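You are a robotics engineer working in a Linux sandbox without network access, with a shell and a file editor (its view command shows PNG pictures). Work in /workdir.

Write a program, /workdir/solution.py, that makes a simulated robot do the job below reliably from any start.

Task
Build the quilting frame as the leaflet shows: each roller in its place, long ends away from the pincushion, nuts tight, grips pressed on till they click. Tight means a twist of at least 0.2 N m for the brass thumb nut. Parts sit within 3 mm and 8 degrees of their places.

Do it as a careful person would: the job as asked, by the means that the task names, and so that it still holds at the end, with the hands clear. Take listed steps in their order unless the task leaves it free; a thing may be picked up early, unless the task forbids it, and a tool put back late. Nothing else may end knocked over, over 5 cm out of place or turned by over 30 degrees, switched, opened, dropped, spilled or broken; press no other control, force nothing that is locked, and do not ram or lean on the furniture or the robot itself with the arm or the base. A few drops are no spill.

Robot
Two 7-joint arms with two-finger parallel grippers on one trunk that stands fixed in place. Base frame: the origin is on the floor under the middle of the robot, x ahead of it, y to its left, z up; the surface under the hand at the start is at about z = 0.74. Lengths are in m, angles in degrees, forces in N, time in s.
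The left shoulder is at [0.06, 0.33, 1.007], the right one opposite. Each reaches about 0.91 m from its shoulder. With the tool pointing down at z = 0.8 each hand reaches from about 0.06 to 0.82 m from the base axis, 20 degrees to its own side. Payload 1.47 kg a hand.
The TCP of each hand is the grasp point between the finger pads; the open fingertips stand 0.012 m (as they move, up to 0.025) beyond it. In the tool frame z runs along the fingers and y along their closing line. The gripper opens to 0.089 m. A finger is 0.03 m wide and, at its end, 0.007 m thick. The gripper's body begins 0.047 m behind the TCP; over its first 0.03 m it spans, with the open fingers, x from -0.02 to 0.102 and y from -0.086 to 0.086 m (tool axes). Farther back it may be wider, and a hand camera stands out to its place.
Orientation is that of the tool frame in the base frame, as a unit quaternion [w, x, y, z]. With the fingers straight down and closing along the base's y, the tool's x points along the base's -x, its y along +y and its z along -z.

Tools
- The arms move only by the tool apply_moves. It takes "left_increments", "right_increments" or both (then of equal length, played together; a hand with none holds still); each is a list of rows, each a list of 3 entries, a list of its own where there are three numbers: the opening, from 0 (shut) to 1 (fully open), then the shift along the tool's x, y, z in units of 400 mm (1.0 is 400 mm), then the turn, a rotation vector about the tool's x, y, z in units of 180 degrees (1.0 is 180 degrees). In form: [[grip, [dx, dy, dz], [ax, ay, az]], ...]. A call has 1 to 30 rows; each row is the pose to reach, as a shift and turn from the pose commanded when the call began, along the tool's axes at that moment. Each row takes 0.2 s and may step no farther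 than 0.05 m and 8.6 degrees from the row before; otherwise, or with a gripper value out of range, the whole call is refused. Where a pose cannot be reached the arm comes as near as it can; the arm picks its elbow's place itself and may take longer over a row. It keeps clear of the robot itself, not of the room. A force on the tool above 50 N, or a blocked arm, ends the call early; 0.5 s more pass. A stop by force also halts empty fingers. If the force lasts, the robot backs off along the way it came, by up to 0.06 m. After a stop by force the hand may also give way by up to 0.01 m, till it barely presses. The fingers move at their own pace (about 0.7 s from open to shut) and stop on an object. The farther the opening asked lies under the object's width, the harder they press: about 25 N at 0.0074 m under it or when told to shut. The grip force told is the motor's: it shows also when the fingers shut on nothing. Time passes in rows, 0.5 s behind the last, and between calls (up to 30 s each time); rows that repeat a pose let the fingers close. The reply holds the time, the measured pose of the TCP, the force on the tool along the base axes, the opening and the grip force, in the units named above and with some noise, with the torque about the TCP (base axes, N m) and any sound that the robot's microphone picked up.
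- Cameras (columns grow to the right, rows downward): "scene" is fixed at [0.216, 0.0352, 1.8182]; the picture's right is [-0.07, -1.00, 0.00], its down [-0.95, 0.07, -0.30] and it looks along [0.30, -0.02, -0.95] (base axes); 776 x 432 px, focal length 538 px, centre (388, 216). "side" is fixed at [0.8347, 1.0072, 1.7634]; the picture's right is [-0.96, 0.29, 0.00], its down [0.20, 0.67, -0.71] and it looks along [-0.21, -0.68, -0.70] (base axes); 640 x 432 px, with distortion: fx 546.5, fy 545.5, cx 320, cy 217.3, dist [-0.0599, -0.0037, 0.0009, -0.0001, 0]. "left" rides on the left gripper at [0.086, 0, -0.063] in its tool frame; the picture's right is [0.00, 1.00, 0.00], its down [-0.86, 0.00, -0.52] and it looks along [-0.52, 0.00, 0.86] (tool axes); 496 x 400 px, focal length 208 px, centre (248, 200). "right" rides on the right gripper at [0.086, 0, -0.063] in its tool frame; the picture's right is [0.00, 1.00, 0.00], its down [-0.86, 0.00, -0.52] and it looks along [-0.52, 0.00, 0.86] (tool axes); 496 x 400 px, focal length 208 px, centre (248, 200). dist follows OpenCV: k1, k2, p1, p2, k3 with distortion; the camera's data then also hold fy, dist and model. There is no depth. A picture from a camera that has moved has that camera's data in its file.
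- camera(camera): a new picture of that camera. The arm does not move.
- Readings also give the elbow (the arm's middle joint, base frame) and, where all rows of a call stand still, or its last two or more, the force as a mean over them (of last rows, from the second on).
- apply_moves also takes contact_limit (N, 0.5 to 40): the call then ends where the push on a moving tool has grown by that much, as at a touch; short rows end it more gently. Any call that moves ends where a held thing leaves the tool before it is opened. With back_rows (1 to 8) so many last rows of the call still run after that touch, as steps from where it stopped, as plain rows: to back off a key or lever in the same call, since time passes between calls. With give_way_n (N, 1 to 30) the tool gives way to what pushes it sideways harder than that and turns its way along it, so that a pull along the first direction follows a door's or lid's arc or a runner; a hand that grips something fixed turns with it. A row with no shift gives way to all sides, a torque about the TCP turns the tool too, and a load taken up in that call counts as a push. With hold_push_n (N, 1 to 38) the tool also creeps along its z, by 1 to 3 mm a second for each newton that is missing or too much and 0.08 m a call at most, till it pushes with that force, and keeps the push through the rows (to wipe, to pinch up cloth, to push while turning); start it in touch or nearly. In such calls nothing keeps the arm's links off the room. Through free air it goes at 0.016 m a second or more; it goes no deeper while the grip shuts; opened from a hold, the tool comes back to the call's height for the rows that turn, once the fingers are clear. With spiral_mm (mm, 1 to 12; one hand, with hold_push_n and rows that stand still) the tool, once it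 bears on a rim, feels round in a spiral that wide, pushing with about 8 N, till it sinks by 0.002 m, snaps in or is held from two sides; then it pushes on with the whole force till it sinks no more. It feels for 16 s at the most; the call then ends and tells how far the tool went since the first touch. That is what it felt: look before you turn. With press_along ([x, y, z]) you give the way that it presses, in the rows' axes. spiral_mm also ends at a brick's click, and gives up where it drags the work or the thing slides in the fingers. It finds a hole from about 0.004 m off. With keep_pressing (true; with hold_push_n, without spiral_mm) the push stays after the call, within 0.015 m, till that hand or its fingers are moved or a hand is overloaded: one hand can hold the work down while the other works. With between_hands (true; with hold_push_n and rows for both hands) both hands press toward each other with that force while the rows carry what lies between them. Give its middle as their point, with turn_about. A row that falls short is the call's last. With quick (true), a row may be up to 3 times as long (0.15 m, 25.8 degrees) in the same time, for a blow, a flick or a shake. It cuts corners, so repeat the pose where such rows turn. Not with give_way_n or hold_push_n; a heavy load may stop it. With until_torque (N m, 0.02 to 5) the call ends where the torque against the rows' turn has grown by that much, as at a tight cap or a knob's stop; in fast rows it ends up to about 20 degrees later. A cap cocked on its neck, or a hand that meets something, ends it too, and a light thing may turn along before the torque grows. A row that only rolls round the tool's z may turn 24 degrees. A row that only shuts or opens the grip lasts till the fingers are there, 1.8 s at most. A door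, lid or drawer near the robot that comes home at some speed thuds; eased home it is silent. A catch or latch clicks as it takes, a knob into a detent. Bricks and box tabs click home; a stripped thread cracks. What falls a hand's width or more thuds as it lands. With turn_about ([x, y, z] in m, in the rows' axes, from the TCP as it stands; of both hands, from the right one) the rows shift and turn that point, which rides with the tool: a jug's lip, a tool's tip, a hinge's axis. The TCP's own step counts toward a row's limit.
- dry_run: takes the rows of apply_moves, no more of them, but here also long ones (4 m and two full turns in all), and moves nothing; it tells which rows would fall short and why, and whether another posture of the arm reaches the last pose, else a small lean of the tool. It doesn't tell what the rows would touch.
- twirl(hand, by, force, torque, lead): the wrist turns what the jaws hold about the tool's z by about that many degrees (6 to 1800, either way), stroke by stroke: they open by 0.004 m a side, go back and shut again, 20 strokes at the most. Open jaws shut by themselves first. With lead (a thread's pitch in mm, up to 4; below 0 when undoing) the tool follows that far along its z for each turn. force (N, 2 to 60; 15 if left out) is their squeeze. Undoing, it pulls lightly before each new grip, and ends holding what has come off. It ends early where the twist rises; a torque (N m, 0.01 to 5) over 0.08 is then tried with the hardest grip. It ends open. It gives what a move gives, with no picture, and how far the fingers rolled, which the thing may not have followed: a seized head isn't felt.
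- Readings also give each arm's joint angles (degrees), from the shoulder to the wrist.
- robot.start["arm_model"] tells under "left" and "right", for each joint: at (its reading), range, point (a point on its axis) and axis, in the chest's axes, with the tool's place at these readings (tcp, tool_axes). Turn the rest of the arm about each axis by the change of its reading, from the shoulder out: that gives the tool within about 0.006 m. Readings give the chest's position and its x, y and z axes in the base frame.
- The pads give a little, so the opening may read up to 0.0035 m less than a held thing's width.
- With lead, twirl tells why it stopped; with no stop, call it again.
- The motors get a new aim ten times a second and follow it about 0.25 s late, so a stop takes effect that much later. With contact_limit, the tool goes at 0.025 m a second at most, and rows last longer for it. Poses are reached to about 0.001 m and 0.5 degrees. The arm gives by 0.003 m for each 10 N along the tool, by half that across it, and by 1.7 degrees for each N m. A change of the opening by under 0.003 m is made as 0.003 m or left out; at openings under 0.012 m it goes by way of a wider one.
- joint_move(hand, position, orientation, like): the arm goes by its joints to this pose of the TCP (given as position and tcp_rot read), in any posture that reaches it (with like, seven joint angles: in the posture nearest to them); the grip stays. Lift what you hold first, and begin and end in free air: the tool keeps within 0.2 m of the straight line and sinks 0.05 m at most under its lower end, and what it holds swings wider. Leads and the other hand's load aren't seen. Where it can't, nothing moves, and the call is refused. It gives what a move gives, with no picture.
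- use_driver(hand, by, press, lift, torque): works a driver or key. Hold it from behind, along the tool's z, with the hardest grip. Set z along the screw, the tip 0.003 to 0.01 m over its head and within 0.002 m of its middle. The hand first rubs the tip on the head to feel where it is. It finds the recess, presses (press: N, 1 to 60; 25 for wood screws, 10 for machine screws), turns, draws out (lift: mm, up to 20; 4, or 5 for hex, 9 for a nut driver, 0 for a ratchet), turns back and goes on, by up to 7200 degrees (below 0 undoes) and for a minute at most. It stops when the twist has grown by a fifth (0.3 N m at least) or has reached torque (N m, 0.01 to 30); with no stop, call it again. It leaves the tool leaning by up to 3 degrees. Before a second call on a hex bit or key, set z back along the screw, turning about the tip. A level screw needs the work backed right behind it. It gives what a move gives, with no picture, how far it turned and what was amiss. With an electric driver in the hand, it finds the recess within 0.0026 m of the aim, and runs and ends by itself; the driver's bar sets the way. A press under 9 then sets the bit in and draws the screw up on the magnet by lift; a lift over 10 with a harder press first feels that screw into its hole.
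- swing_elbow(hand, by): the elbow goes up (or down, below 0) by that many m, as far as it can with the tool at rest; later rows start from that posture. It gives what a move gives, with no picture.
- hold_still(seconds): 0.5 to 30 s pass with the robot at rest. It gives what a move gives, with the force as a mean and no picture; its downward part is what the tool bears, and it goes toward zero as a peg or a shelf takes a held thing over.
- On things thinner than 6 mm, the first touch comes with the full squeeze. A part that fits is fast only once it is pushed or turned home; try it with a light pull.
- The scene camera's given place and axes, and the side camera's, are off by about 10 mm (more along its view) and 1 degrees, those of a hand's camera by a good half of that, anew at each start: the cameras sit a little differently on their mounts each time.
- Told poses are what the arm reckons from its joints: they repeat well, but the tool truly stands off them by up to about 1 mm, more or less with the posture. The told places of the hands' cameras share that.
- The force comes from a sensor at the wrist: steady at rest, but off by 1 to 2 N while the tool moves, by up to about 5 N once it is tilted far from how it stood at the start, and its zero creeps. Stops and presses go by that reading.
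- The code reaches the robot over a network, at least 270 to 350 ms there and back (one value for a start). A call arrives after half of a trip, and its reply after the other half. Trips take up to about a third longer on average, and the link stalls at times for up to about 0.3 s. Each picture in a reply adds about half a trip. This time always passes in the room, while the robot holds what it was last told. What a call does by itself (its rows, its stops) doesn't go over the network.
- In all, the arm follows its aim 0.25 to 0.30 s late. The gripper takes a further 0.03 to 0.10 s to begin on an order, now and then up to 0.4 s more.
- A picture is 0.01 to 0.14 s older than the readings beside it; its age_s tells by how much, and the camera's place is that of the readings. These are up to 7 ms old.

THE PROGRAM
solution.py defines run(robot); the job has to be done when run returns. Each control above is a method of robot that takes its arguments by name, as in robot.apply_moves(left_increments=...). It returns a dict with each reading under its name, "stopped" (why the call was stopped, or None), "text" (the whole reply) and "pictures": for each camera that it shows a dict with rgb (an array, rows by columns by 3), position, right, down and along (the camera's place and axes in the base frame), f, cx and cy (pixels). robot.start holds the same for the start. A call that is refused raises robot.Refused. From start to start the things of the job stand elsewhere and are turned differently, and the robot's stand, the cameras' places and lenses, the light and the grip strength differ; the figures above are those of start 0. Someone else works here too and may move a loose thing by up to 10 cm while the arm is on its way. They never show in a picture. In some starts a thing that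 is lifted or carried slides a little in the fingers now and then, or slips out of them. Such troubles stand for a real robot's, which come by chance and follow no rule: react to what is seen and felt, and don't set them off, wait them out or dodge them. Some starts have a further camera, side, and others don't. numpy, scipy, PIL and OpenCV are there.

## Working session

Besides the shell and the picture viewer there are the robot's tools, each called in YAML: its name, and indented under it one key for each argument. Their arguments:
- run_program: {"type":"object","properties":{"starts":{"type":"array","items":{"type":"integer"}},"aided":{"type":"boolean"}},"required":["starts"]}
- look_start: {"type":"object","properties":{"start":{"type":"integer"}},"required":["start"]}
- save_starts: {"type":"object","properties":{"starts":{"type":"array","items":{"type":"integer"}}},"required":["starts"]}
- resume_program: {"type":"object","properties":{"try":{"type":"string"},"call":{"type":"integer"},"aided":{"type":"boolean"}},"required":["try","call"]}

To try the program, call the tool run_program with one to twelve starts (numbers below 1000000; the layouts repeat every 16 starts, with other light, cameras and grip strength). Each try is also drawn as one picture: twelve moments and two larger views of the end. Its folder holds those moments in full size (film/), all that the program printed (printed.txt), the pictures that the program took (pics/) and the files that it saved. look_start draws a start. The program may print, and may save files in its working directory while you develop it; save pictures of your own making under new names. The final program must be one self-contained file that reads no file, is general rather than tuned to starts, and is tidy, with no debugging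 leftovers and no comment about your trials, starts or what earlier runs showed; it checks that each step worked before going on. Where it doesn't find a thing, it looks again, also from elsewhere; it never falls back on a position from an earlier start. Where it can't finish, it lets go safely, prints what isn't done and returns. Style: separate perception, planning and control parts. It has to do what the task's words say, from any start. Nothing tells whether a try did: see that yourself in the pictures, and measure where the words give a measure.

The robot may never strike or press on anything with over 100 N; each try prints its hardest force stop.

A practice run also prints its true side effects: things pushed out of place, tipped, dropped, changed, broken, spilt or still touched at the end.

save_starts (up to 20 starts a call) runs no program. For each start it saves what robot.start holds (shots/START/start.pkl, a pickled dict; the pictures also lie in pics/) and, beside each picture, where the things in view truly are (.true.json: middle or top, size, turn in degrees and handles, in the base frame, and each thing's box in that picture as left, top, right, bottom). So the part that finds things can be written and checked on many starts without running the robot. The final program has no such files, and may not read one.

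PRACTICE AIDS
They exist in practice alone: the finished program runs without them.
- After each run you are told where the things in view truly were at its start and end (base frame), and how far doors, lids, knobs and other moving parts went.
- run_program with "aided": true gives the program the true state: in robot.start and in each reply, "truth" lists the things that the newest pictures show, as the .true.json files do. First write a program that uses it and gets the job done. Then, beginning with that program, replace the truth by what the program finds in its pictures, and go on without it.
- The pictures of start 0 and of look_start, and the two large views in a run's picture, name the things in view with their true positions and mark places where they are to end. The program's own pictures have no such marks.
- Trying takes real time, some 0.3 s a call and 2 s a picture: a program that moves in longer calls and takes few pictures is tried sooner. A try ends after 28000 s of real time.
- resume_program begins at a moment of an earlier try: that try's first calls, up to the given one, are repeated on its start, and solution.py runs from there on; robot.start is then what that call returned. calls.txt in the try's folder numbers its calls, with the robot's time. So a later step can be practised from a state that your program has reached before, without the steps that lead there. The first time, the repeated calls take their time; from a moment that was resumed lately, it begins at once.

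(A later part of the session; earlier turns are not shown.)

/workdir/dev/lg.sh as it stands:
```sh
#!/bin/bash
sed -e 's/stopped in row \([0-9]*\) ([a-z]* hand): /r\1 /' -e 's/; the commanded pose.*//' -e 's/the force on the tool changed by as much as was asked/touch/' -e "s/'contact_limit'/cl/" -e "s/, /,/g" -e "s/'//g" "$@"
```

```bash
cd /workdir; for s in 16 19; do echo == $s; grep -v '^  #' runs/018_start$s/log.txt | cut -c1-170 | tail -130 | head -130; done | grep -n -i -B3 -A1 "setback\|fell\|refus" | head -150
```

```text
26- HEIGHT nut 5.4 TRUTH-mine [-1.3, -1.8, 5.5] tilt 0 yaw -162.0 
27-STATE 285
28-CHOOSE nut [368.1, 213.3, 746.7] tilt0 s0.81 seat[-80.0, -78.2] left h-15 t-14 c1.4 up0.0 > h-86 t-14 c0.3 up0.0 
29:PRINT Setback: the hand met something over a nut.
30-STATE 294
--
90- HELD shift [0.1, 0.0, -0.1] turn [ 0.1  0.2 -0. ] 
91- AIM [660.9, -21.8, 833.0] base [601.9, 163.0] -86.01 seat-base [0.2, -1.4, -0.1] 
92- FELT offset(tool) [1.3, 0.0, -0.6] n=669 
93:PRINT Setback: the right arm fell short.
94- LOOK [541.9, 163.0, 746.0]
--
103- HELD shift [0.3, 0.1, -0.2] turn [ 0.   0.2 -0. ] 
104- AIM [620.2, -18.1, 833.0] base [603.4, 169.6] -85.00 seat-base [0.6, -1.5, -0.2] 
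105- FELT offset(tool) [1.3, -0.0, -0.6] n=709 
106:PRINT Setback: the right arm fell short.
107- LOOK [543.4, 169.6, 746.0]
--
110- HEIGHT grip -0.3 
111-STATE 723
112-CHOOSE grip [368.9, -140.7, 751.9] tilt0 s0.78 seat[155.0, -46.0] right h90 t-24 c1.7 up0.0 > h96 t66 c4.9 up0.0 
113:PRINT Setback: a grip lies otherwise than it seemed.
114-STATE 730
115-CHOOSE grip [368.5, -138.7, 752.2] tilt75 s0.78 RELAY right h-105 t55 c7.2 up0.0 > h-0 t-20 c0.8 up0.7 cpu1.8
116- TOOK grip [366.0, -140.4, 750.2] tilt0 s0.78 place h150 t55 c2.9 up0.0 
117:PRINT Setback: the right arm refused a move: it found no way there; nothing moved.
118:PRINT Setback: the right arm refused a move: it found no way there; nothing moved.
119:PRINT Setback: the right arm refused a move: it found no way there; nothing moved.
120:PRINT Setback: the right arm refused a move: it found no way there; nothing moved.
121:PRINT Setback: the right arm refused a move: it found no way there; nothing moved.
122:PRINT Setback: the right arm refused a move: it found no way there; nothing moved.
123:PRINT Setback: the right arm refused a move: it found no way there; nothing moved.
124:PRINT Setback: the right arm refused a move: it found no way there; nothing moved.
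125:PRINT Setback: the right arm refused a move: it found no way there; nothing moved.
126:PRINT Setback: the right arm refused a move: it found no way there; nothing moved.
127:PRINT Setback: the right arm refused a move: it found no way there; nothing moved.
128:PRINT Setback: the right arm refused a move: it found no way there; nothing moved.
129-PRINT The job cannot be finished.
--
154- NUT [578.4, 168.2, 857.4]  TRUTH-mine [-1.4, -0.2, 0.1] tilt 0 yaw 124.0 
155- NUT [578.0, 168.1, 854.7]  TRUTH-mine [-1.0, -0.1, -1.2] tilt 0 yaw 53.0 
156- NUT [577.5, 168.1, 852.5]  TRUTH-mine [-0.5, -0.1, -1.0] tilt 0 yaw 27.0 
157:PRINT Setback: a nut does not run down.
158-STATE 475
--
177- NUT [578.9, -53.7, 857.0]  TRUTH-mine [-1.9, 0.7, 0.5] tilt 0 yaw 79.0 
178- NUT [578.2, -53.8, 854.3]  TRUTH-mine [-1.2, 0.8, -0.8] tilt 0 yaw 11.0 
179- NUT [577.6, -53.2, 852.1]  TRUTH-mine [-1.6, 0.2, -0.6] tilt 0 yaw -19.0 
180:PRINT Setback: a nut does not run down.
181-STATE 635
--
195- HELD shift [2.4, -0.1, -2.0] turn [ 0.1  0.6 -0. ] 
196- AIM [605.8, -99.2, 831.3] base [654.3, 87.7] -90.71 seat-base [-0.1, -1.6, -0.2] 
197- FELT offset(tool) [1.3, 0.0, -0.6] n=726 
198:PRINT Setback: the right arm fell short.
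199- LOOK [594.3, 87.7, 746.0]
--
208- HELD shift [-0.1, 0.1, 0.0] turn [ 0.  0. -0.] 
209- AIM [645.1, -90.7, 831.5] base [652.8, 96.5] -92.17 seat-base [-0.5, -1.2, -0.2] 
210- FELT offset(tool) [2.5, -0.0, -1.2] n=774 
211:PRINT Setback: the right arm fell short.
212- LOOK [592.8, 96.5, 746.0]
--
221- HELD shift [0.1, 0.1, -0.1] turn [ 0.   0.1 -0. ] 
222- AIM [693.3, -86.8, 831.9] base [653.9, 102.1] -91.87 seat-base [-0.3, -1.1, -0.2] 
223- FELT offset(tool) [1.3, -0.0, -0.6] n=813 
224:PRINT Setback: the right arm fell short.
225- LOOK [593.9, 102.1, 746.0]
--
233- AIM [659.6, 238.5, 797.1] base [658.3, 107.8] -90.82 seat-base [-0.3, 0.5, 0.0] 
234- HELD shift [0.3, 0.0, 0.0] turn [ 0.1  0.9 -0. ] 
235- AIM [659.6, 238.6, 797.2] base [658.1, 107.1] -90.97 seat-base [-0.4, 1.4, -0.0] 
236:PRINT Setback: the pincushion does not go on.
237- LOOK [598.1, 107.1, 746.0]
--
239- AIM [659.7, 238.6, 797.3] base [658.5, 107.8] -90.80 seat-base [-0.2, 0.6, -0.0] 
240- HELD shift [0.1, 0.0, 0.0] turn [ 0.   0.3 -0. ] 
241- AIM [659.6, 239.0, 797.3] base [658.1, 107.2] -91.03 seat-base [-0.5, 1.6, -0.0] 
242:PRINT Setback: the pincushion does not go on.
243- LOOK [598.1, 107.2, 746.0]
--
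245- AIM [659.8, 238.9, 797.4] base [658.4, 108.0] -90.81 seat-base [-0.1, 0.5, 0.0] 
246- HELD shift [0.1, -0.0, 0.0] turn [ 0.   0.3 -0. ] 
247- AIM [659.3, 239.2, 797.4] base [658.0, 107.3] -90.92 seat-base [-0.4, 1.5, -0.0] 
248:PRINT Setback: the pincushion does not go on.
249- LOOK [598.0, 107.3, 746.0]
250:PRINT Setback: the pincushion cannot be put on as it is held.
251- HELD shift [-0.3, -0.1, 0.1] turn [-0. -0.  0.] 
```

```bash
cd /workdir; dev/lg.sh runs/018_start16/log.txt | awk '/n=669/{f=1} f{print; if(++c>16) exit}' | cut -c1-260; echo; dev/lg.sh runs/018_start16/log.txt | grep -B22 'n=669' | cut -c1-220
```

```text
 FELT offset(tool) [1.3,0.0,-0.6] n=669 
  #670 t=1420.8 apply r 15 {hold_push_n: 22} p=[666.2,-11.0,833.8] o=31.5 g=28.2 F=[-0.3,-20.7,1.9] T=[0.1,0.03,0.31]  heard: snap
  #671 t=1422.7 apply r 5  p=[664.4,-11.3,833.6] o=31.5 g=28.0 F=[4.1,-9.3,0.1] T=[0.0,0.05,0.11]  
  #672 t=1423.9 apply r 2  p=[661.6,-6.3,834.0] o=38.1 g=0.8 F=[1.3,-5.0,0.5] T=[0.04,0.07,0.15]  
  #673 t=1425.4 apply l 3  p=[640.1,285.4,849.1] o=0.0 g=20.1 F=[0.6,0.2,0.2] T=[-0.03,0.09,0.02]  
  #674 t=1427.0 apply l 4  p=[640.3,285.7,918.7] o=0.0 g=19.9 F=[0.5,0.5,-0.2] T=[-0.08,0.07,0.01]  
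PRINT Setback: the right arm fell short.
  #675 t=1428.9 apply r 4  p=[658.8,-2.6,914.2] o=37.4 g=0.0 F=[0.4,-0.1,-0.4] T=[0.05,0.05,0.05]  
 LOOK [541.9,163.0,746.0]
  #676 t=1430.7 apply r 2  p=[658.9,-2.6,914.0] o=88.9 g=0.2 F=[0.4,0.0,-0.4] T=[0.05,0.06,0.04]  
  #677 t=1433.9 joint r   p=[329.6,-259.9,1079.8] o=88.9 g=0.1 F=[0.5,0.2,-0.1] T=[-0.05,0.1,-0.01]  
  #678 t=1435.7 apply l 2  p=[640.3,285.8,918.8] o=88.9 g=0.1 F=[0.2,0.3,0.3] T=[-0.05,0.02,0.01]  
  #679 t=1438.0 joint l   p=[501.1,162.5,1008.1] o=88.9 g=0.1 F=[1.5,-0.2,-0.4] T=[0.01,0.18,0.01]  
  #680 camera left
  #681 camera right
 HEIGHT grip None 
 LOOK [614.5,21.0,833.0]

  #653 t=1381.6 apply r 7  p=[412.4,39.9,927.4] o=31.5 g=28.5 F=[0.7,-0.1,-0.8] T=[-0.02,0.14,-0.03]  
 TOOK grip [412.5,39.4,756.8] tilt0 s0.82 place h94 t66 c4.9 up0.0 
  #654 t=1384.1 joint r   p=[506.9,9.1,980.4] o=31.5 g=27.8 F=[0.4,0.1,-1.0] T=[0.02,0.13,0.02]  
  #655 t=1386.3 joint r   p=[661.6,-21.3,913.8] o=31.5 g=27.6 F=[0.2,-0.1,-0.4] T=[0.03,0.04,0.02]  
  #656 t=1389.2 apply r 10 {cl: 4} p=[663.1,-50.9,899.7] o=31.5 g=27.6 F=[0.6,0.0,-0.9] T=[0.08,0.07,0.07]  
  #657 camera right
 HELD shift [0.3,0.0,-0.3] turn [ 0.   1.1 -0. ] 
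 AIM [660.7,-20.6,833.2] base [602.1,162.9] -86.08 seat-base [0.0,-0.0,0.0] 
  #658 t=1393.3 joint l   p=[640.2,286.7,919.4] o=88.9 g=0.2 F=[0.2,0.1,0.5] T=[-0.01,0.02,0.01]  
  #659 t=1395.1 apply l 2  p=[639.7,286.0,918.9] o=0.0 g=20.1 F=[0.4,-0.3,0.3] T=[0.05,0.07,0.01]  
  #660 t=1396.4 apply l 2  p=[640.0,286.3,878.8] o=0.0 g=19.9 F=[0.2,-0.5,0.5] T=[0.07,0.04,0.01]  
  #661 t=1398.6 apply l 7 {cl: 4} p=[640.0,286.5,849.0] o=0.0 g=20.3 F=[0.7,0.0,0.6] T=[0.0,0.12,0.01]  
  #662 t=1401.8 apply l 15 {cl: 2} p=[641.1,272.6,849.2] o=0.0 g=22.0 F=[0.2,0.7,0.0] T=[0.02,0.03,0.0] STOP r12 touch
  #663 t=1403.0 apply r 1  p=[662.7,-50.5,899.1] o=31.5 g=28.3 F=[0.0,-0.3,-1.3] T=[0.14,0.03,-0.01]  
  #664 t=1407.0 apply r 16 {cl: 4} p=[662.7,-49.8,833.2] o=31.5 g=27.0 F=[0.3,0.0,-0.6] T=[0.04,0.05,0.03]  
  #665 camera right
 HELD shift [0.1,0.0,-0.1] turn [ 0.1  0.2 -0. ] 
 AIM [660.9,-21.8,833.0] base [601.9,163.0] -86.01 seat-base [0.2,-1.4,-0.1] 
  #666 t=1409.4 apply r 3 {cl: 3} p=[661.4,-38.9,832.9] o=31.5 g=28.2 F=[0.7,-0.1,-0.7] T=[0.06,0.07,0.09]  
  #667 t=1411.8 apply r 10 {cl: 2.5} p=[661.5,-32.9,833.6] o=31.5 g=28.3 F=[0.7,0.2,0.2] T=[0.1,0.06,0.07] STOP r8 touch
  #668 t=1413.9 apply r 9 {cl: 2.5} p=[662.0,-35.2,830.9] o=31.5 g=27.7 F=[0.1,-1.2,-0.7] T=[0.08,0.04,0.02] STOP r7 touch
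  #669 t=1417.0 apply r 11 {cl: 2.5} p=[660.6,-25.2,834.3] o=31.5 g=28.0 F=[0.4,-0.3,-0.8] T=[0.08,0.05,0.05]  
 FELT offset(tool) [1.3,0.0,-0.6] n=669 
```

```bash
cd /workdir; dev/lg.sh runs/018_start16/log.txt | awk '/STATE 723/{f=1} f{print; if(++c>34) exit}' | cut -c1-230; echo;  dev/lg.sh runs/018_start16/log.txt | awk '/STATE 285/{f=1} f{print; if(++c>26) exit}' | cut -c1-230
```

```text
STATE 723
CHOOSE grip [368.9,-140.7,751.9] tilt0 s0.78 seat[155.0,-46.0] right h90 t-24 c1.7 up0.0 > h96 t66 c4.9 up0.0 
  #724 t=1527.0 apply l 2  p=[531.8,22.8,915.8] o=88.9 g=0.2 F=[1.5,-0.2,-0.6] T=[0.01,0.16,0.02]  
  #725 t=1529.6 joint l   p=[329.1,420.6,1079.6] o=88.9 g=0.0 F=[1.0,0.2,-0.2] T=[-0.04,0.16,0.02]  
  #726 t=1533.1 joint r   p=[369.1,-140.4,927.2] o=88.6 g=0.1 F=[0.6,0.2,-0.2] T=[-0.04,0.1,-0.04]  
  #727 camera right
  #728 t=1535.9 apply r 7  p=[368.7,-141.9,819.7] o=88.6 g=0.1 F=[0.4,0.2,-0.3] T=[-0.04,0.07,-0.02]  
  #729 camera right
PRINT Setback: a grip lies otherwise than it seemed.
  #730 t=1538.7 apply r 5  p=[368.0,-141.6,917.0] o=88.6 g=0.0 F=[0.8,-0.2,-0.5] T=[-0.01,0.12,-0.05]  
STATE 730
CHOOSE grip [368.5,-138.7,752.2] tilt75 s0.78 RELAY right h-105 t55 c7.2 up0.0 > h-0 t-20 c0.8 up0.7 cpu1.8
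  #731 t=1545.2 joint r   p=[371.6,-126.9,934.0] o=88.6 g=0.1 F=[0.5,0.5,-0.4] T=[-0.08,0.06,-0.03]  
  #732 camera right
  #733 t=1548.0 apply r 7  p=[371.8,-128.3,817.9] o=88.6 g=0.1 F=[0.3,0.2,-0.5] T=[-0.07,0.05,-0.02]  
  #734 camera right
  #735 t=1551.0 apply r 3  p=[368.5,-130.8,818.1] o=47.6 g=0.0 F=[0.5,0.2,-0.1] T=[-0.02,0.06,-0.05]  
  #736 t=1553.8 apply r 10 {cl: 4} p=[368.5,-131.4,772.8] o=47.6 g=0.1 F=[0.6,0.3,-0.2] T=[-0.04,0.07,-0.05]  
  #737 t=1555.2 apply r 2  p=[368.6,-132.1,774.6] o=32.9 g=27.5 F=[-0.3,-0.9,3.6] T=[-0.14,0.05,-0.08]  
  #738 t=1558.2 apply r 7  p=[368.3,-130.6,927.3] o=31.8 g=27.5 F=[0.5,0.3,-0.3] T=[-0.04,0.06,-0.05]  
 TOOK grip [366.0,-140.4,750.2] tilt0 s0.78 place h150 t55 c2.9 up0.0 
  #739 joint_move REFUSED it found no way there; nothing moved
PRINT Setback: the right arm refused a move: it found no way there; nothing moved.
  #740 joint_move REFUSED it found no way there; nothing moved
PRINT Setback: the right arm refused a move: it found no way there; nothing moved.
  #741 joint_move REFUSED it found no way there; nothing moved
PRINT Setback: the right arm refused a move: it found no way there; nothing moved.
  #742 joint_move REFUSED it found no way there; nothing moved
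PRINT Setback: the right arm refused a move: it found no way there; nothing moved.
  #743 joint_move REFUSED it found no way there; nothing moved
PRINT Setback: the right arm refused a move: it found no way there; nothing moved.
  #744 joint_move REFUSED it found no way there; nothing moved
PRINT Setback: the right arm refused a move: it found no way there; nothing moved.
  #745 joint_move REFUSED it found no way there; nothing moved
PRINT Setback: the right arm refused a move: it found no way there; nothing moved.

STATE 285
CHOOSE nut [368.1,213.3,746.7] tilt0 s0.81 seat[-80.0,-78.2] left h-15 t-14 c1.4 up0.0 > h-86 t-14 c0.3 up0.0 
  #286 t=533.7 apply l 2  p=[677.3,248.0,918.4] o=31.5 g=0.0 F=[0.0,-0.6,0.5] T=[0.08,-0.01,0.0]  
  #287 t=535.4 apply l 2  p=[677.3,248.0,918.2] o=88.6 g=0.1 F=[-0.1,-0.4,0.6] T=[0.06,-0.02,0.0]  
  #288 t=537.7 joint l   p=[367.0,213.5,922.7] o=88.6 g=0.0 F=[-0.2,0.0,1.1] T=[-0.03,-0.05,0.01]  
  #289 camera left
  #290 t=540.5 apply l 7  p=[365.9,212.9,812.2] o=88.6 g=0.1 F=[-0.1,0.1,1.0] T=[-0.03,-0.05,0.0]  
  #291 camera left
  #292 t=543.2 apply l 3  p=[366.9,211.9,812.5] o=41.6 g=0.1 F=[-0.2,0.2,1.0] T=[-0.05,-0.05,0.01]  
  #293 t=546.3 apply l 10 {cl: 4} p=[366.3,211.8,772.0] o=41.6 g=0.1 F=[-0.9,-0.1,2.0] T=[0.02,-0.08,0.0] STOP r10 touch
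PRINT Setback: the hand met something over a nut.
  #294 t=548.5 apply l 7  p=[366.6,212.6,918.7] o=41.6 g=0.0 F=[-0.1,0.1,0.8] T=[-0.03,-0.05,0.0]  
STATE 294
CHOOSE nut [412.8,104.0,753.7] tilt0 s0.77 seat[140.0,78.2] right h75 t10 c0.7 up0.0 > h34 t10 c0.6 up0.0 
  #295 t=550.6 apply l 2  p=[367.0,212.6,918.5] o=88.9 g=0.0 F=[-0.1,0.0,1.0] T=[-0.02,-0.05,-0.01]  
  #296 t=552.5 joint l   p=[329.6,420.4,1080.0] o=88.9 g=0.1 F=[0.6,0.2,0.5] T=[-0.04,0.11,0.0]  
  #297 t=555.5 joint r   p=[412.9,104.4,921.9] o=88.9 g=0.1 F=[0.1,0.3,-0.1] T=[-0.06,0.02,0.0]  
  #298 camera right
  #299 t=558.3 apply r 7  p=[413.0,102.5,818.5] o=88.9 g=0.1 F=[0.1,-0.2,0.3] T=[0.01,0.02,0.01]  
  #300 camera right
  #301 t=561.0 apply r 3  p=[412.4,104.4,818.5] o=41.6 g=0.0 F=[0.0,0.0,0.0] T=[-0.02,0.01,0.0]  
  #302 t=563.9 apply r 10 {cl: 4} p=[412.3,103.7,772.8] o=41.6 g=0.1 F=[0.0,0.0,0.0] T=[-0.02,0.01,0.0]  
  #303 t=565.5 apply r 2  p=[412.5,103.8,773.3] o=25.2 g=27.1 F=[-0.4,0.2,0.6] T=[-0.04,0.02,0.0]  
  #304 t=567.8 apply r 7  p=[411.7,104.6,922.2] o=25.2 g=28.0 F=[0.1,0.1,-0.8] T=[-0.01,0.02,0.0]  
 TOOK nut [412.7,104.4,753.5] tilt0 s0.77 place h34 t10 c0.6 up0.0 
  #305 t=570.1 joint r   p=[694.6,28.8,921.6] o=25.2 g=27.9 F=[-0.1,0.2,-0.1] T=[-0.05,0.01,-0.01]  
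  #306 t=572.8 apply r 9 {cl: 4} p=[676.1,17.1,902.8] o=25.2 g=27.9 F=[-0.2,0.3,-0.1] T=[-0.05,-0.02,-0.01]  
```

```bash
cd /workdir; for s in 16 17 19 20 21 24 27 29; do echo == $s $(grep SURVEY runs/018_start$s/log.txt | cut -c1-60); grep -h "STROKES\|TWIST" runs/018_start$s/log.txt | tr '\n' ' '; echo; done; grep -l twirl runs/*/log.txt runs/*/printed.txt runs/*/calls.txt
```

```text
== 16 SURVEY base [607.0, 163.1, 745.9] -85.6 missing {} cpu7.4
STROKES ('left', 0, 116, -172)   TWIST 0.100  STROKES ('left', 0, 132, -156)   TWIST 0.110  STROKES ('left', 0, -36, -188)   TWIST 0.200  STROKES ('left', 0, 108, -180)   TWIST 0.050  
== 17 SURVEY base [559.1, 86.7, 747.0] -90.0 missing {'cheek': 1}
STROKES ('left', 0, 108, -180)   TWIST 0.120  STROKES ('left', 0, 124, -164)   TWIST 0.180 cpu3.2 STROKES ('left', 0, 100, -188)   TWIST 0.110  STROKES ('left', 0, 100, -188)   TWIST 0.180  
== 19 SURVEY base [658.3, 87.9, 747.9] -89.9 missing {'nut': 1} cp
STROKES ('left', 0, 100, -180)   TWIST 0.250  STROKES ('left', 0, 124, -164)  STROKES ('left', 0, 124, -164)   TWIST 0.170  STROKES ('right', 30, 92, -52)   TWIST 0.250  STROKES ('left', 0, 108, -180)  STROKES ('left', 0, 108, -180)   TWIST 0.200  
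== 20 SURVEY base [706.5, 136.7, 747.8] -90.0 missing {} cpu7.3

== 21 SURVEY base [557.6, 89.4, 746.6] -90.1 missing {} cpu7.9

== 24 SURVEY base [557.7, 37.1, 748.1] -90.0 missing {'cheek': 1}
STROKES ('left', 0, 108, -180)   TWIST 0.080  STROKES ('left', 0, 116, -172)   TWIST 0.180  STROKES ('right', 0, 180, -108)   TWIST 0.330  STROKES ('left', 0, 92, -196)   TWIST 0.200  
== 27 SURVEY base [557.1, 37.2, 746.8] -90.0 missing {} cpu7.4
STROKES ('left', 0, 108, -180)   TWIST 0.110  STROKES ('left', 0, 116, -172)   TWIST 0.110  STROKES ('right', 0, 172, -116)   TWIST 0.140  STROKES ('left', 0, 92, -196)   TWIST 0.260  
== 29 SURVEY base [670.5, 77.1, 747.2] -87.4 missing {} cpu7.2

runs/010_start2/log.txt
runs/012_start2/log.txt
runs/013_start2/log.txt
runs/010_start2/calls.txt
runs/011_start2/calls.txt
runs/012_start2/calls.txt
runs/013_start2/calls.txt
runs/014_start2/calls.txt
runs/015_start2/calls.txt
runs/016_start2/calls.txt
```

```bash
cd /workdir; dev/lg.sh runs/010_start2/log.txt | tail -45 | cut -c1-330; echo ======; dev/lg.sh runs/012_start2/log.txt | tail -42 | cut -c1-330
```

```text
left_mean force: [-0.54,0.08,0.03]
left_torque: [-0.01,-0.08,-0.01]
left_opening: 0.0388
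left_grasp_force: 0.0
left_joint angles: [15.9,1.9,5.3,127.2,-0.7,51.6,-68.3]
left_elbow: [0.118,0.308,1.2981]
right_position: [0.3603,-0.3003,0.9998]
right_tcp_rot: [0.0,0.996,0.0,0.085]
right_ft_force: [-0.2,0.1,0.2]
right_mean force: [-0.17,0.04,0.18]
right_torque: [0.01,-0.03,0.0]
right_opening: 0.0299
right_grasp_force: 0.0
right_joint angles: [-4.0,-44.4,8.3,150.6,6.0,63.8,0.3]
right_elbow: [-0.1069,-0.3109,1.253]
chest position: [-0.0001,0.0,1.0069]
chest axes: [[1.0,0.0,0.0],[0.0,1.0,0.0],[0.0,0.0,1.0]]
fingers rolled: 90.0
strokes: 2
  #133 camera left
  #134 t=578.8 twirl l  {by: 360,lead: 1.0,torque: 0.25} p=[479.1,169.7,893.6] o=38.8 g=0.1 F=[0.0,0.1,-0.4] T=[-0.02,0.01,-0.01]  
t: 578.8
left_position: [0.4791,0.1697,0.8936]
left_tcp_rot: [-0.001,0.707,-0.707,-0.007]
left_ft_force: [0.0,0.1,-0.4]
left_mean force: [-0.07,0.11,-0.44]
left_torque: [-0.02,0.01,-0.01]
left_opening: 0.0388
left_grasp_force: 0.1
left_joint angles: [13.5,1.8,7.7,127.5,-0.8,51.4,-68.3]
left_elbow: [0.118,0.3088,1.2978]
right_position: [0.3603,-0.3003,0.9999]
right_tcp_rot: [0.0,0.996,0.0,0.086]
right_ft_force: [-0.3,0.1,0.1]
right_mean force: [-0.24,0.06,0.05]
right_torque: [0.01,-0.05,0.01]
right_opening: 0.0299
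right_grasp_force: 0.1
right_joint angles: [-4.0,-44.4,8.3,150.6,6.0,63.8,0.3]
right_elbow: [-0.1069,-0.3109,1.253]
chest position: [-0.0001,0.0,1.0069]
chest axes: [[1.0,0.0,0.0],[0.0,1.0,0.0],[0.0,0.0,1.0]]
fingers rolled: 360.0
strokes: 3
  #135 camera left
======
  #88 camera left
truth [([0.555,0.092,0.807],-90.0,0),([0.477,0.172,0.859],80.0,0)]
  #89 t=921.4 apply l 9  p=[477.2,171.0,877.2] o=34.8 g=0.0 F=[-0.3,0.0,0.1] T=[0.01,-0.05,-0.01]  
  #90 t=923.1 apply l 2  p=[477.1,171.8,877.4] o=26.0 g=27.9 F=[-1.3,2.3,0.5] T=[0.14,-0.05,0.0]  
  #91 t=925.9 apply l 8 {until_torque: 0.2} p=[476.8,171.6,877.3] o=25.2 g=28.4 F=[-3.4,2.3,1.6] T=[0.01,-0.06,-0.22]  
sign -1 heading 36.0
  #92 camera left
truth [([0.555,0.092,0.807],-90.0,0),([0.477,0.172,0.859],80.0,0)]
  #93 t=929.5 apply l 9  p=[477.0,171.0,877.9] o=35.2 g=0.0 F=[-0.6,-0.1,-0.3] T=[0.01,-0.08,0.0]  
  #94 t=931.0 apply l 2  p=[476.9,171.6,877.5] o=26.0 g=27.9 F=[-3.1,2.5,1.6] T=[-0.04,-0.11,0.0]  
  #95 t=934.1 apply l 8 {until_torque: 0.25} p=[476.9,171.5,877.4] o=25.2 g=28.0 F=[-3.1,2.0,1.6] T=[-0.05,-0.17,0.09] STOP r8 the torque grew by the amount asked
sign -1 heading 35.746541046884296
  #96 camera left
truth [([0.555,0.092,0.807],-90.0,0),([0.477,0.172,0.859],80.0,0)]
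  #97 t=937.3 apply l 9  p=[477.0,171.1,877.5] o=35.2 g=0.0 F=[-0.4,-0.2,-0.2] T=[0.04,-0.05,-0.01]  
  #98 t=938.8 apply l 2  p=[476.8,171.6,877.5] o=26.0 g=28.2 F=[-2.2,2.1,1.1] T=[0.01,-0.12,0.0]  
  #99 t=941.6 apply l 8 {until_torque: 0.3} p=[476.9,171.5,877.3] o=25.2 g=27.6 F=[-2.9,3.0,1.1] T=[-0.02,-0.04,-0.2]  
sign -1 heading 36.0
  #100 camera left
truth [([0.555,0.092,0.807],-90.0,0),([0.477,0.172,0.859],81.0,0)]
  #101 t=945.3 apply l 9  p=[476.9,170.1,876.9] o=35.2 g=0.0 F=[-0.8,0.2,0.0] T=[-0.02,-0.12,0.0]  
  #102 t=946.8 apply l 2  p=[476.5,171.5,877.1] o=26.0 g=27.6 F=[-3.1,3.6,1.9] T=[-0.05,-0.11,0.03]  
  #103 t=949.6 apply l 8 {until_torque: 0.4} p=[477.1,172.2,877.0] o=25.2 g=28.4 F=[-1.1,5.0,1.1] T=[0.06,-0.06,-0.18]  
sign -1 heading 36.0
  #104 camera left
truth [([0.555,0.092,0.807],-90.0,0),([0.477,0.172,0.859],83.0,0)]
  #105 t=952.7 apply l 9  p=[476.5,169.5,877.3] o=35.2 g=0.1 F=[-0.7,0.0,-0.1] T=[0.01,-0.09,-0.01]  
  #106 t=954.4 apply l 2  p=[475.8,171.3,877.2] o=26.0 g=27.5 F=[-1.7,3.3,0.1] T=[0.02,-0.14,0.03]  
  #107 t=957.3 apply l 8 {until_torque: 0.5} p=[475.9,171.0,877.1] o=25.2 g=27.9 F=[-1.6,4.0,1.8] T=[0.08,-0.1,-0.15]  
sign -1 heading 36.0
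  #108 camera left
truth [([0.555,0.092,0.807],-90.0,0),([0.477,0.172,0.859],83.0,0)]
  #109 t=959.2 apply l 2  p=[476.4,169.4,877.0] o=36.0 g=0.1 F=[-0.5,0.0,-0.2] T=[0.0,-0.07,0.0]  
  #110 t=972.3 twirl l  {by: 90,lead: 1.0,torque: 0.25,force: 60} p=[475.8,171.2,877.2] o=38.4 g=0.1 F=[-0.6,-0.1,0.0] T=[0.02,-0.08,0.0] STOP the twist at the wrist rose to the torque asked for 
[t: 972.3,fingers rolled: 1.0,strokes: 2,stopped: the twist at the wrist rose to the torque asked for]
  #111 camera left
truth [([0.555,0.092,0.807],-90.0,0),([0.477,0.172,0.859],83.0,0)]
  #112 t=981.9 twirl l  {by: 90,lead: 1.0,torque: 0.5,force: 60} p=[476.4,171.6,877.2] o=38.8 g=0.0 F=[-0.5,0.3,0.1] T=[-0.05,-0.07,-0.01]  
[t: 981.9,fingers rolled: 90.0,strokes: 2]
  #113 camera left
truth [([0.555,0.092,0.807],-90.0,0),([0.477,0.172,0.859],67.0,0)]
  #114 t=983.9 apply l 3  p=[476.4,172.0,949.5] o=35.5 g=0.1 F=[-0.5,0.3,-0.3] T=[-0.05,-0.06,-0.01]  
```

```bash
cd /workdir; dev/lg.sh runs/013_start2/log.txt | tail -70 | cut -c1-250; dev/lg.sh runs/018_start16/log.txt | awk '/STROKES/{f++} f==1{print}' | cut -c1-170 | tail -48
```

```text
  #12 t=1035.8 twirl l  {by: 180,torque: 0.2,lead: 1.0} p=[476.9,171.1,877.6] o=38.1 g=0.0 F=[-0.4,-0.3,0.1] T=[0.05,-0.06,-0.01] STOP the twist at the wrist rose to the torque asked for 
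[fingers rolled: 1.0,strokes: 2]
  #13 camera left
truth [([0.555,0.092,0.807],-90.0,0),([0.477,0.172,0.859],67.0,0)]
  #14 t=1046.0 twirl l  {by: 180,torque: 0.25,lead: 1.0} p=[477.7,170.7,877.0] o=38.1 g=0.0 F=[-0.8,0.3,0.2] T=[-0.04,-0.12,-0.01]  
[fingers rolled: 180.0,strokes: 2]
  #15 camera left
truth [([0.555,0.092,0.807],-90.0,0),([0.477,0.172,0.859],67.0,0)]
  #16 t=1079.3 twirl l  {by: 180,torque: 0.3,lead: 1.0} p=[477.0,171.6,877.3] o=38.4 g=0.1 F=[-0.6,-0.2,-0.1] T=[0.03,-0.09,-0.01] STOP the twist at the wrist rose to the torque asked for 
[fingers rolled: 104.0,strokes: 5]
  #17 camera left
truth [([0.555,0.092,0.807],-90.0,0),([0.477,0.172,0.859],66.0,0)]
  #18 t=1098.5 twirl l  {by: 180,torque: 0.35,lead: 1.0} p=[476.5,171.7,877.6] o=38.1 g=0.1 F=[-0.5,-0.1,-0.1] T=[0.02,-0.06,-0.01]  
[fingers rolled: 180.0,strokes: 3]
  #19 camera left
truth [([0.555,0.092,0.807],-90.0,0),([0.477,0.172,0.859],65.0,0)]
  #20 t=1115.9 twirl l  {by: 180,torque: 0.4,lead: 1.0} p=[477.2,171.5,877.1] o=38.1 g=0.1 F=[-0.6,-0.1,-0.1] T=[0.01,-0.07,-0.01]  
[fingers rolled: 180.0,strokes: 3]
  #21 camera left
truth [([0.555,0.091,0.807],-90.0,0),([0.477,0.172,0.859],62.0,0)]
  #22 t=1124.2 twirl l  {by: -90,force: 60,torque: 2} p=[476.6,171.4,877.4] o=38.4 g=0.0 F=[-0.3,0.1,-0.1] T=[-0.02,-0.05,-0.01]  
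[fingers rolled: -90.0,strokes: 2]
  #23 camera left
truth [([0.554,0.092,0.807],-90.0,0),([0.477,0.172,0.859],116.0,0)]
  #24 t=1126.0 apply l 2  p=[476.6,171.4,877.4] o=35.2 g=0.1 F=[-0.5,0.2,0.1] T=[-0.03,-0.08,-0.01]  
  #25 t=1127.4 apply l 3  p=[476.4,171.5,929.8] o=35.2 g=0.1 F=[-0.5,0.2,0.0] T=[-0.03,-0.08,-0.01]  
  #26 t=1129.3 joint l   p=[472.5,169.9,932.8] o=35.2 g=0.1 F=[-0.3,-0.4,0.1] T=[0.06,0.0,0.02]  
  #27 t=1130.8 apply l 3  p=[473.0,169.6,882.6] o=35.2 g=0.0 F=[-0.4,-0.1,0.0] T=[0.03,-0.01,0.0]  
  #28 t=1134.1 apply l 12  p=[474.8,167.0,882.5] o=35.2 g=0.0 F=[-0.5,0.1,0.3] T=[-0.01,-0.02,-0.04]  
  #29 t=1135.6 apply l 2  p=[474.1,167.5,882.5] o=26.0 g=28.0 F=[-2.7,1.3,0.5] T=[0.03,0.02,-0.01]  
  #30 t=1138.4 apply l 10 {quick: False} p=[472.6,173.1,882.6] o=25.2 g=28.2 F=[-2.8,1.2,0.4] T=[-0.03,0.17,0.22]  
  #31 camera left
truth [([0.555,0.092,0.807],-90.0,0),([0.477,0.172,0.859],88.0,0)]
  #32 t=1142.2 apply l 12  p=[473.7,166.8,882.5] o=35.5 g=0.1 F=[-0.4,-0.3,0.2] T=[0.05,-0.01,-0.02]  
  #33 t=1143.7 apply l 2  p=[473.6,166.8,882.3] o=26.0 g=28.1 F=[1.0,-1.4,-0.1] T=[0.05,-0.09,-0.14]  
  #34 t=1146.8 apply l 10 {quick: False} p=[472.4,173.1,882.0] o=25.2 g=27.7 F=[1.2,-2.2,0.0] T=[0.1,-0.11,0.27]  
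  #35 camera left
truth [([0.554,0.092,0.807],-90.0,0),([0.476,0.172,0.859],87.0,0)]
  #36 t=1151.1 apply l 12  p=[472.5,166.4,882.0] o=35.5 g=0.1 F=[-0.4,-0.3,0.0] T=[0.06,-0.02,-0.01]  
  #37 t=1152.6 apply l 2  p=[472.9,166.2,882.9] o=26.0 g=28.3 F=[-1.5,0.3,2.4] T=[0.02,-0.06,-0.08]  
  #38 t=1155.5 apply l 10 {quick: False} p=[471.8,173.2,881.6] o=25.2 g=27.5 F=[1.0,1.6,0.1] T=[0.02,-0.01,0.25]  
  #39 camera left
truth [([0.554,0.092,0.807],-90.0,0),([0.476,0.172,0.859],86.0,0)]
  #40 t=1159.3 apply l 12  p=[473.1,165.9,882.2] o=35.2 g=0.1 F=[-0.9,0.4,0.0] T=[-0.03,-0.07,-0.08]  
  #41 t=1160.7 apply l 2  p=[472.9,166.1,882.0] o=26.0 g=27.8 F=[-2.8,1.1,0.8] T=[0.09,-0.02,-0.01]  
  #42 t=1163.6 apply l 10 {quick: False} p=[471.8,172.9,882.0] o=25.2 g=28.1 F=[0.9,1.6,0.0] T=[-0.01,0.01,0.25]  
  #43 camera left
truth [([0.554,0.092,0.807],-90.0,0),([0.476,0.172,0.859],86.0,0)]
  #44 t=1167.4 apply l 12  p=[472.8,166.5,881.8] o=35.2 g=0.0 F=[-0.2,0.0,-0.5] T=[0.06,-0.01,-0.01]  
  #45 t=1168.9 apply l 2  p=[472.9,166.5,882.1] o=26.0 g=27.9 F=[-0.4,-0.6,0.0] T=[-0.06,-0.09,-0.04]  
  #46 t=1170.7 apply l 4 {quick: True} p=[471.5,173.1,881.5] o=26.0 g=28.0 F=[0.9,1.5,0.4] T=[-0.03,0.05,0.13]  
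  #47 camera left
truth [([0.554,0.092,0.807],-90.0,0),([0.476,0.172,0.859],74.0,0)]
  #48 t=1174.5 apply l 12  p=[472.8,166.2,882.8] o=34.8 g=0.1 F=[-0.4,0.4,-0.1] T=[-0.01,0.0,-0.02]  
  #49 t=1176.2 apply l 2  p=[472.9,166.4,881.9] o=25.2 g=27.8 F=[-0.4,-0.2,0.0] T=[0.1,0.16,-0.02]  
  #50 t=1178.2 apply l 4 {quick: True} p=[471.5,173.2,881.7] o=26.0 g=27.4 F=[0.5,1.0,-0.1] T=[0.05,-0.04,0.21]  
  #51 camera left
truth [([0.554,0.092,0.807],-90.0,0),([0.476,0.172,0.859],72.0,0)]
  #52 t=1181.9 apply l 12  p=[473.5,165.5,882.5] o=34.8 g=0.0 F=[-0.8,0.4,-0.1] T=[-0.03,-0.06,-0.07]  
  #53 t=1183.4 apply l 2  p=[473.2,166.0,882.5] o=25.2 g=28.3 F=[-1.9,1.0,0.2] T=[0.05,0.01,0.01]  
  #54 t=1185.2 apply l 4 {quick: True} p=[472.0,173.6,881.7] o=26.0 g=27.9 F=[0.4,0.9,0.1] T=[0.04,0.04,0.21]  
  #55 camera left
truth [([0.555,0.091,0.807],-90.0,0),([0.477,0.171,0.859],71.0,0)]
  #56 t=1188.9 apply l 12  p=[473.5,165.2,882.5] o=34.8 g=0.0 F=[-1.0,0.2,-0.5] T=[0.03,-0.11,-0.08]  
  #57 t=1190.4 apply l 2  p=[473.8,165.3,882.5] o=25.2 g=27.6 F=[-0.6,0.0,-0.2] T=[0.01,-0.04,0.0]  
  #58 t=1192.2 apply l 4 {quick: True} p=[471.9,173.5,881.6] o=26.0 g=27.8 F=[-1.7,3.9,0.0] T=[0.07,-0.03,0.21]  
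  #59 camera left
truth [([0.555,0.091,0.807],-90.0,0),([0.478,0.171,0.859],71.0,0)]
  #60 t=1194.6 apply l 2  p=[471.9,173.4,881.7] o=36.0 g=0.0 F=[-0.8,-0.1,0.1] T=[0.02,-0.06,0.01]  
  #61 t=1196.1 apply l 3  p=[471.2,171.4,950.4] o=36.0 g=0.1 F=[-0.7,0.0,0.2] T=[0.0,-0.04,0.01]  
  #376 t=716.7 apply l 15 {quick: True} p=[677.9,247.9,880.0] o=35.3 g=0.0 F=[0.8,0.2,0.3] T=[-0.02,0.12,0.01]  
  #377 t=717.9 apply l 2  p=[677.7,248.1,880.1] o=35.3 g=0.1 F=[0.4,-0.1,0.6] T=[0.02,0.05,0.01]  
  #378 camera left
 NUT [678.3,248.6,854.8]  TRUTH-mine [-1.3,-0.6,-1.3] tilt 0 yaw -160.0 
  #379 t=722.9 apply l 18 {quick: True} p=[677.3,247.8,879.2] o=25.5 g=28.3 F=[0.3,0.0,0.5] T=[0.01,0.12,0.03]  
  #380 t=727.3 apply l 17 {quick: True} p=[676.7,247.3,879.7] o=34.3 g=0.0 F=[0.4,0.3,0.9] T=[-0.05,0.07,0.0]  
  #381 t=732.0 apply l 18 {quick: True} p=[677.2,247.8,879.1] o=25.5 g=28.4 F=[-0.3,0.3,0.4] T=[-0.06,0.05,0.01]  
  #382 t=736.6 apply l 17 {quick: True} p=[677.6,248.0,879.4] o=34.3 g=0.0 F=[0.5,0.2,0.5] T=[-0.03,0.09,0.0]  
  #383 t=741.2 apply l 18 {quick: True} p=[677.7,247.9,878.6] o=25.2 g=27.7 F=[0.4,-0.1,0.7] T=[-0.01,-0.04,0.09]  
  #384 t=745.7 apply l 17 {quick: True} p=[677.7,247.9,879.0] o=35.3 g=0.1 F=[0.7,-0.1,0.8] T=[0.02,0.1,0.02]  
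  #385 t=750.4 apply l 18 {quick: True} p=[677.0,247.9,877.9] o=25.2 g=27.3 F=[0.6,-0.1,0.7] T=[-0.02,0.05,0.05]  
  #386 t=752.2 apply l 4  p=[677.0,247.9,877.9] o=35.3 g=0.1 F=[0.4,0.0,0.7] T=[-0.01,0.07,0.0]  
  #387 camera left
  #388 t=756.5 apply l 15 {quick: True} p=[677.3,247.7,877.5] o=35.3 g=0.1 F=[-0.3,0.2,0.9] T=[-0.05,-0.04,0.0]  
  #389 t=757.8 apply l 2  p=[677.4,248.3,877.5] o=35.3 g=0.1 F=[0.5,0.2,0.6] T=[-0.03,0.09,0.0]  
  #390 camera left
 NUT [678.4,248.7,852.6]  TRUTH-mine [-1.4,-0.7,-1.1] tilt 0 yaw 171.0 
  #391 t=762.7 apply l 18 {quick: True} p=[678.2,248.1,877.7] o=25.2 g=27.4 F=[0.8,-0.1,0.6] T=[0.04,0.03,0.06]  
  #392 t=767.1 apply l 17 {quick: True} p=[678.3,248.2,878.0] o=35.3 g=0.1 F=[0.0,-0.3,0.6] T=[0.03,0.0,0.01]  
  #393 t=771.8 apply l 18 {quick: True} p=[678.0,247.9,877.0] o=25.5 g=27.9 F=[0.8,0.2,0.6] T=[0.02,0.1,0.22]  
  #394 t=773.6 apply l 4  p=[678.0,247.9,876.9] o=35.3 g=0.0 F=[0.3,0.1,0.4] T=[-0.02,0.06,0.0]  
  #395 camera left
  #396 t=777.9 apply l 15 {quick: True} p=[677.3,247.7,876.7] o=35.3 g=0.1 F=[1.0,-0.1,0.2] T=[-0.01,0.16,0.0]  
  #397 t=779.2 apply l 2  p=[677.2,248.2,876.6] o=35.3 g=0.1 F=[0.2,0.2,0.4] T=[-0.03,0.04,0.01]  
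  #398 camera left
 NUT [678.5,248.8,852.5]  TRUTH-mine [-1.5,-0.8,-1.0] tilt 0 yaw 148.0 
  #399 t=781.9 apply l 7 {quick: True} p=[677.8,248.7,877.7] o=25.9 g=27.7 F=[-0.7,1.3,0.5] T=[0.0,0.04,0.1]  
  #400 t=783.8 apply l 4  p=[678.1,248.2,878.1] o=34.7 g=0.1 F=[0.5,0.2,0.5] T=[-0.03,0.07,0.0]  
  #401 t=785.2 apply l 3 {quick: True} p=[678.1,248.2,878.1] o=34.7 g=0.1 F=[0.7,-0.1,0.5] T=[0.0,0.11,0.0]  
  #402 t=787.9 apply l 7 {quick: True} p=[678.0,249.0,877.6] o=25.9 g=27.6 F=[-0.5,2.1,0.5] T=[-0.01,-0.03,0.08]  
  #403 t=789.7 apply l 4  p=[678.5,248.1,878.1] o=34.7 g=0.0 F=[0.4,0.0,0.6] T=[-0.01,0.06,0.0]  
  #404 t=791.2 apply l 3 {quick: True} p=[678.0,248.4,878.1] o=34.7 g=0.1 F=[0.4,0.3,0.5] T=[-0.05,0.06,0.0]  
  #405 t=793.8 apply l 7 {quick: True} p=[677.9,248.6,877.8] o=25.9 g=28.2 F=[0.8,0.6,0.3] T=[0.01,0.07,0.09]  
  #406 t=795.7 apply l 4  p=[678.0,248.3,877.9] o=34.7 g=0.0 F=[0.5,0.1,0.2] T=[-0.02,0.08,0.0]  
  #407 t=797.1 apply l 3 {quick: True} p=[678.1,248.3,877.8] o=34.7 g=0.1 F=[0.3,0.4,0.5] T=[-0.06,0.05,0.0]  
  #408 t=799.8 apply l 7 {quick: True} p=[678.0,248.5,878.1] o=25.9 g=27.9 F=[0.1,1.4,0.3] T=[-0.04,-0.11,0.03]  
  #409 t=801.6 apply l 4  p=[678.1,247.9,878.3] o=34.7 g=0.0 F=[0.1,0.1,0.3] T=[-0.01,0.02,0.01]  
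  #410 t=803.1 apply l 3 {quick: True} p=[677.6,248.2,878.1] o=34.7 g=0.0 F=[0.1,-0.3,0.2] T=[0.05,0.03,0.01]  
  #411 t=805.5 apply l 7 {quick: True} p=[677.9,248.6,877.9] o=25.9 g=28.4 F=[-0.8,0.8,0.2] T=[0.06,0.14,0.06]  
  #412 t=807.5 apply l 4  p=[678.0,248.5,877.9] o=34.7 g=0.0 F=[0.4,-0.2,0.6] T=[0.03,0.07,0.01]  
  #413 t=809.0 apply l 3 {quick: True} p=[677.9,248.1,878.3] o=34.7 g=0.1 F=[0.4,0.1,0.5] T=[-0.01,0.06,0.01]  
  #414 t=812.2 apply l 7 {quick: True} p=[678.0,248.8,877.8] o=25.9 g=27.8 F=[2.6,1.3,0.4] T=[0.02,0.08,0.0]  
  #415 t=814.8 apply l 4  p=[678.4,247.6,878.8] o=34.7 g=0.2 F=[0.2,-0.2,0.4] T=[0.01,0.02,0.0]  
  #416 t=817.0 apply l 3 {quick: True} p=[678.5,246.9,878.1] o=34.7 g=0.0 F=[0.5,0.1,0.2] T=[-0.02,0.07,0.01]  
  #417 t=819.8 apply l 6  p=[678.3,248.2,907.9] o=34.7 g=0.1 F=[0.1,0.0,0.5] T=[0.0,0.01,0.0]  
  #418 camera left
 TWIST 0.100 
STATE 418
```

```bash
cd /workdir; for s in 16 17 19 20 21 24 27 29; do echo == $s; grep -v '^  #' runs/018_start$s/log.txt | awk '/TOOK/{n++; last=$0} /slipped/{print "  take#" n, substr(last,1,60), "->", $0} /HELD shift/{ split($0,a,/[][]/); split(a[2],b,","); split(a[4],c," "); if (b[1]^2+b[3]^2>6 || c[2]^2>16) print "  take#" n, substr(last,1,22), $0}'; done; grep -h "thud\|heard" runs/018_start*/log.txt | grep -v snap | cut -c1-200
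```

```text
== 16
== 17
  take#1  TOOK leg [428.3, 180.  HELD shift [-3.4, -0.0, 3.0] turn [-0.1  1.7  0. ] 
  take#3  TOOK leg [418.6, 52.6  HELD shift [-2.1, 0.2, 2.4] turn [-0.   0.3  0. ] 
  take#11  TOOK bar [558.9, -357  HELD shift [-0.5, -0.0, 4.5] turn [ 0.  -2.9 -0.3] 
  take#13  TOOK nut [325.0, 53.4  HELD shift [-3.6, -0.2, 3.2] turn [-0.  5.  0.] 
  take#15  TOOK nut [314.9, 225.  HELD shift [-3.0, -0.1, 3.6] turn [ 0.  2. -0.] 
== 19
  take#11  TOOK bar [599.0, -353  HELD shift [4.1, 0.1, 0.9] turn [0.  1.8 0. ] 
  take#12  TOOK nut [488.1, 358.  HELD shift [-0.1, -0.2, 0.4] turn [ -0.  -14.1  -0. ] 
  take#14  TOOK nut [419.7, 230.  HELD shift [-1.8, 0.4, 2.8] turn [0.1 2.3 0. ] 
  take#16  TOOK grip [452.8, 69.  HELD shift [2.4, -0.1, -2.0] turn [ 0.1  0.6 -0. ] 
== 20
  take#6  TOOK cheek [697.7, -1  HELD shift [-2.1, 0.7, 7.3] turn [  0.1 -13.4   0.1] 
  take#6  TOOK cheek [697.7, -149.1, 763.2] tilt0 s0.70 place h0 t10  -> PRINT Setback: the cheek slipped out of the right hand.
== 21
== 24
  take#3  TOOK leg [404.2, 47.7  HELD shift [-1.6, -0.1, 5.3] turn [0.1 2.  0. ] 
  take#12  TOOK nut [428.8, 183.  HELD shift [-2.3, 0.1, 3.1] turn [0. 2. 0.] 
  take#17  TOOK grip [316.4, -123.9, 750.9] tilt0 s0.73 place h92 t66  -> PRINT Setback: the grip slipped out of the right hand.
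  take#18  TOOK grip [438.0, -40  HELD shift [-0.7, -0.1, -5.2] turn [ 0.   0.1 -0. ] 
  take#19  TOOK grip [345.8, -99  HELD shift [1.1, -0.0, -0.5] turn [ 0.  -5.1 -0. ] 
  take#21  TOOK pincushion [481.  HELD shift [-1.5, -0.7, 11.4] turn [ 0.1 -4.8  0.1] 
  take#21  TOOK pincushion [481.  HELD shift [-3.4, 0.2, 4.0] turn [ -0. -21.  -0.] 
  take#21  TOOK pincushion [481.  HELD shift [-5.7, 0.9, -0.7] turn [-0.  -4.1 -0. ] 
  take#24  TOOK pincushion [387.  HELD shift [0.3, 0.0, 5.4] turn [-0.   0.6 -0. ] 
== 27
  take#17  TOOK grip [362.5, -127.8, 756.7] tilt0 s0.88 place h89 t66  -> PRINT Setback: the grip slipped out of the right hand.
== 29
  take#1  TOOK leg [436.0, 185.  HELD shift [-1.1, 0.1, -3.3] turn [-0.1  0.7 -0. ] 
  take#10  TOOK bar [647.3, -301.7, 751.3] tilt0 s0.94 place h3 t30 c1 -> PRINT Setback: the bar slipped out of the right hand.
  #651 t=1380.1 joint r   p=[366.3, -121.1, 959.7] o=0.0 g=22.4 F=[1.2, -2.2, -0.6] T=[0.25, 0.1, -0.03] STOP stopped (right hand): the held thing left the tool; the commanded pose is now the measured
```

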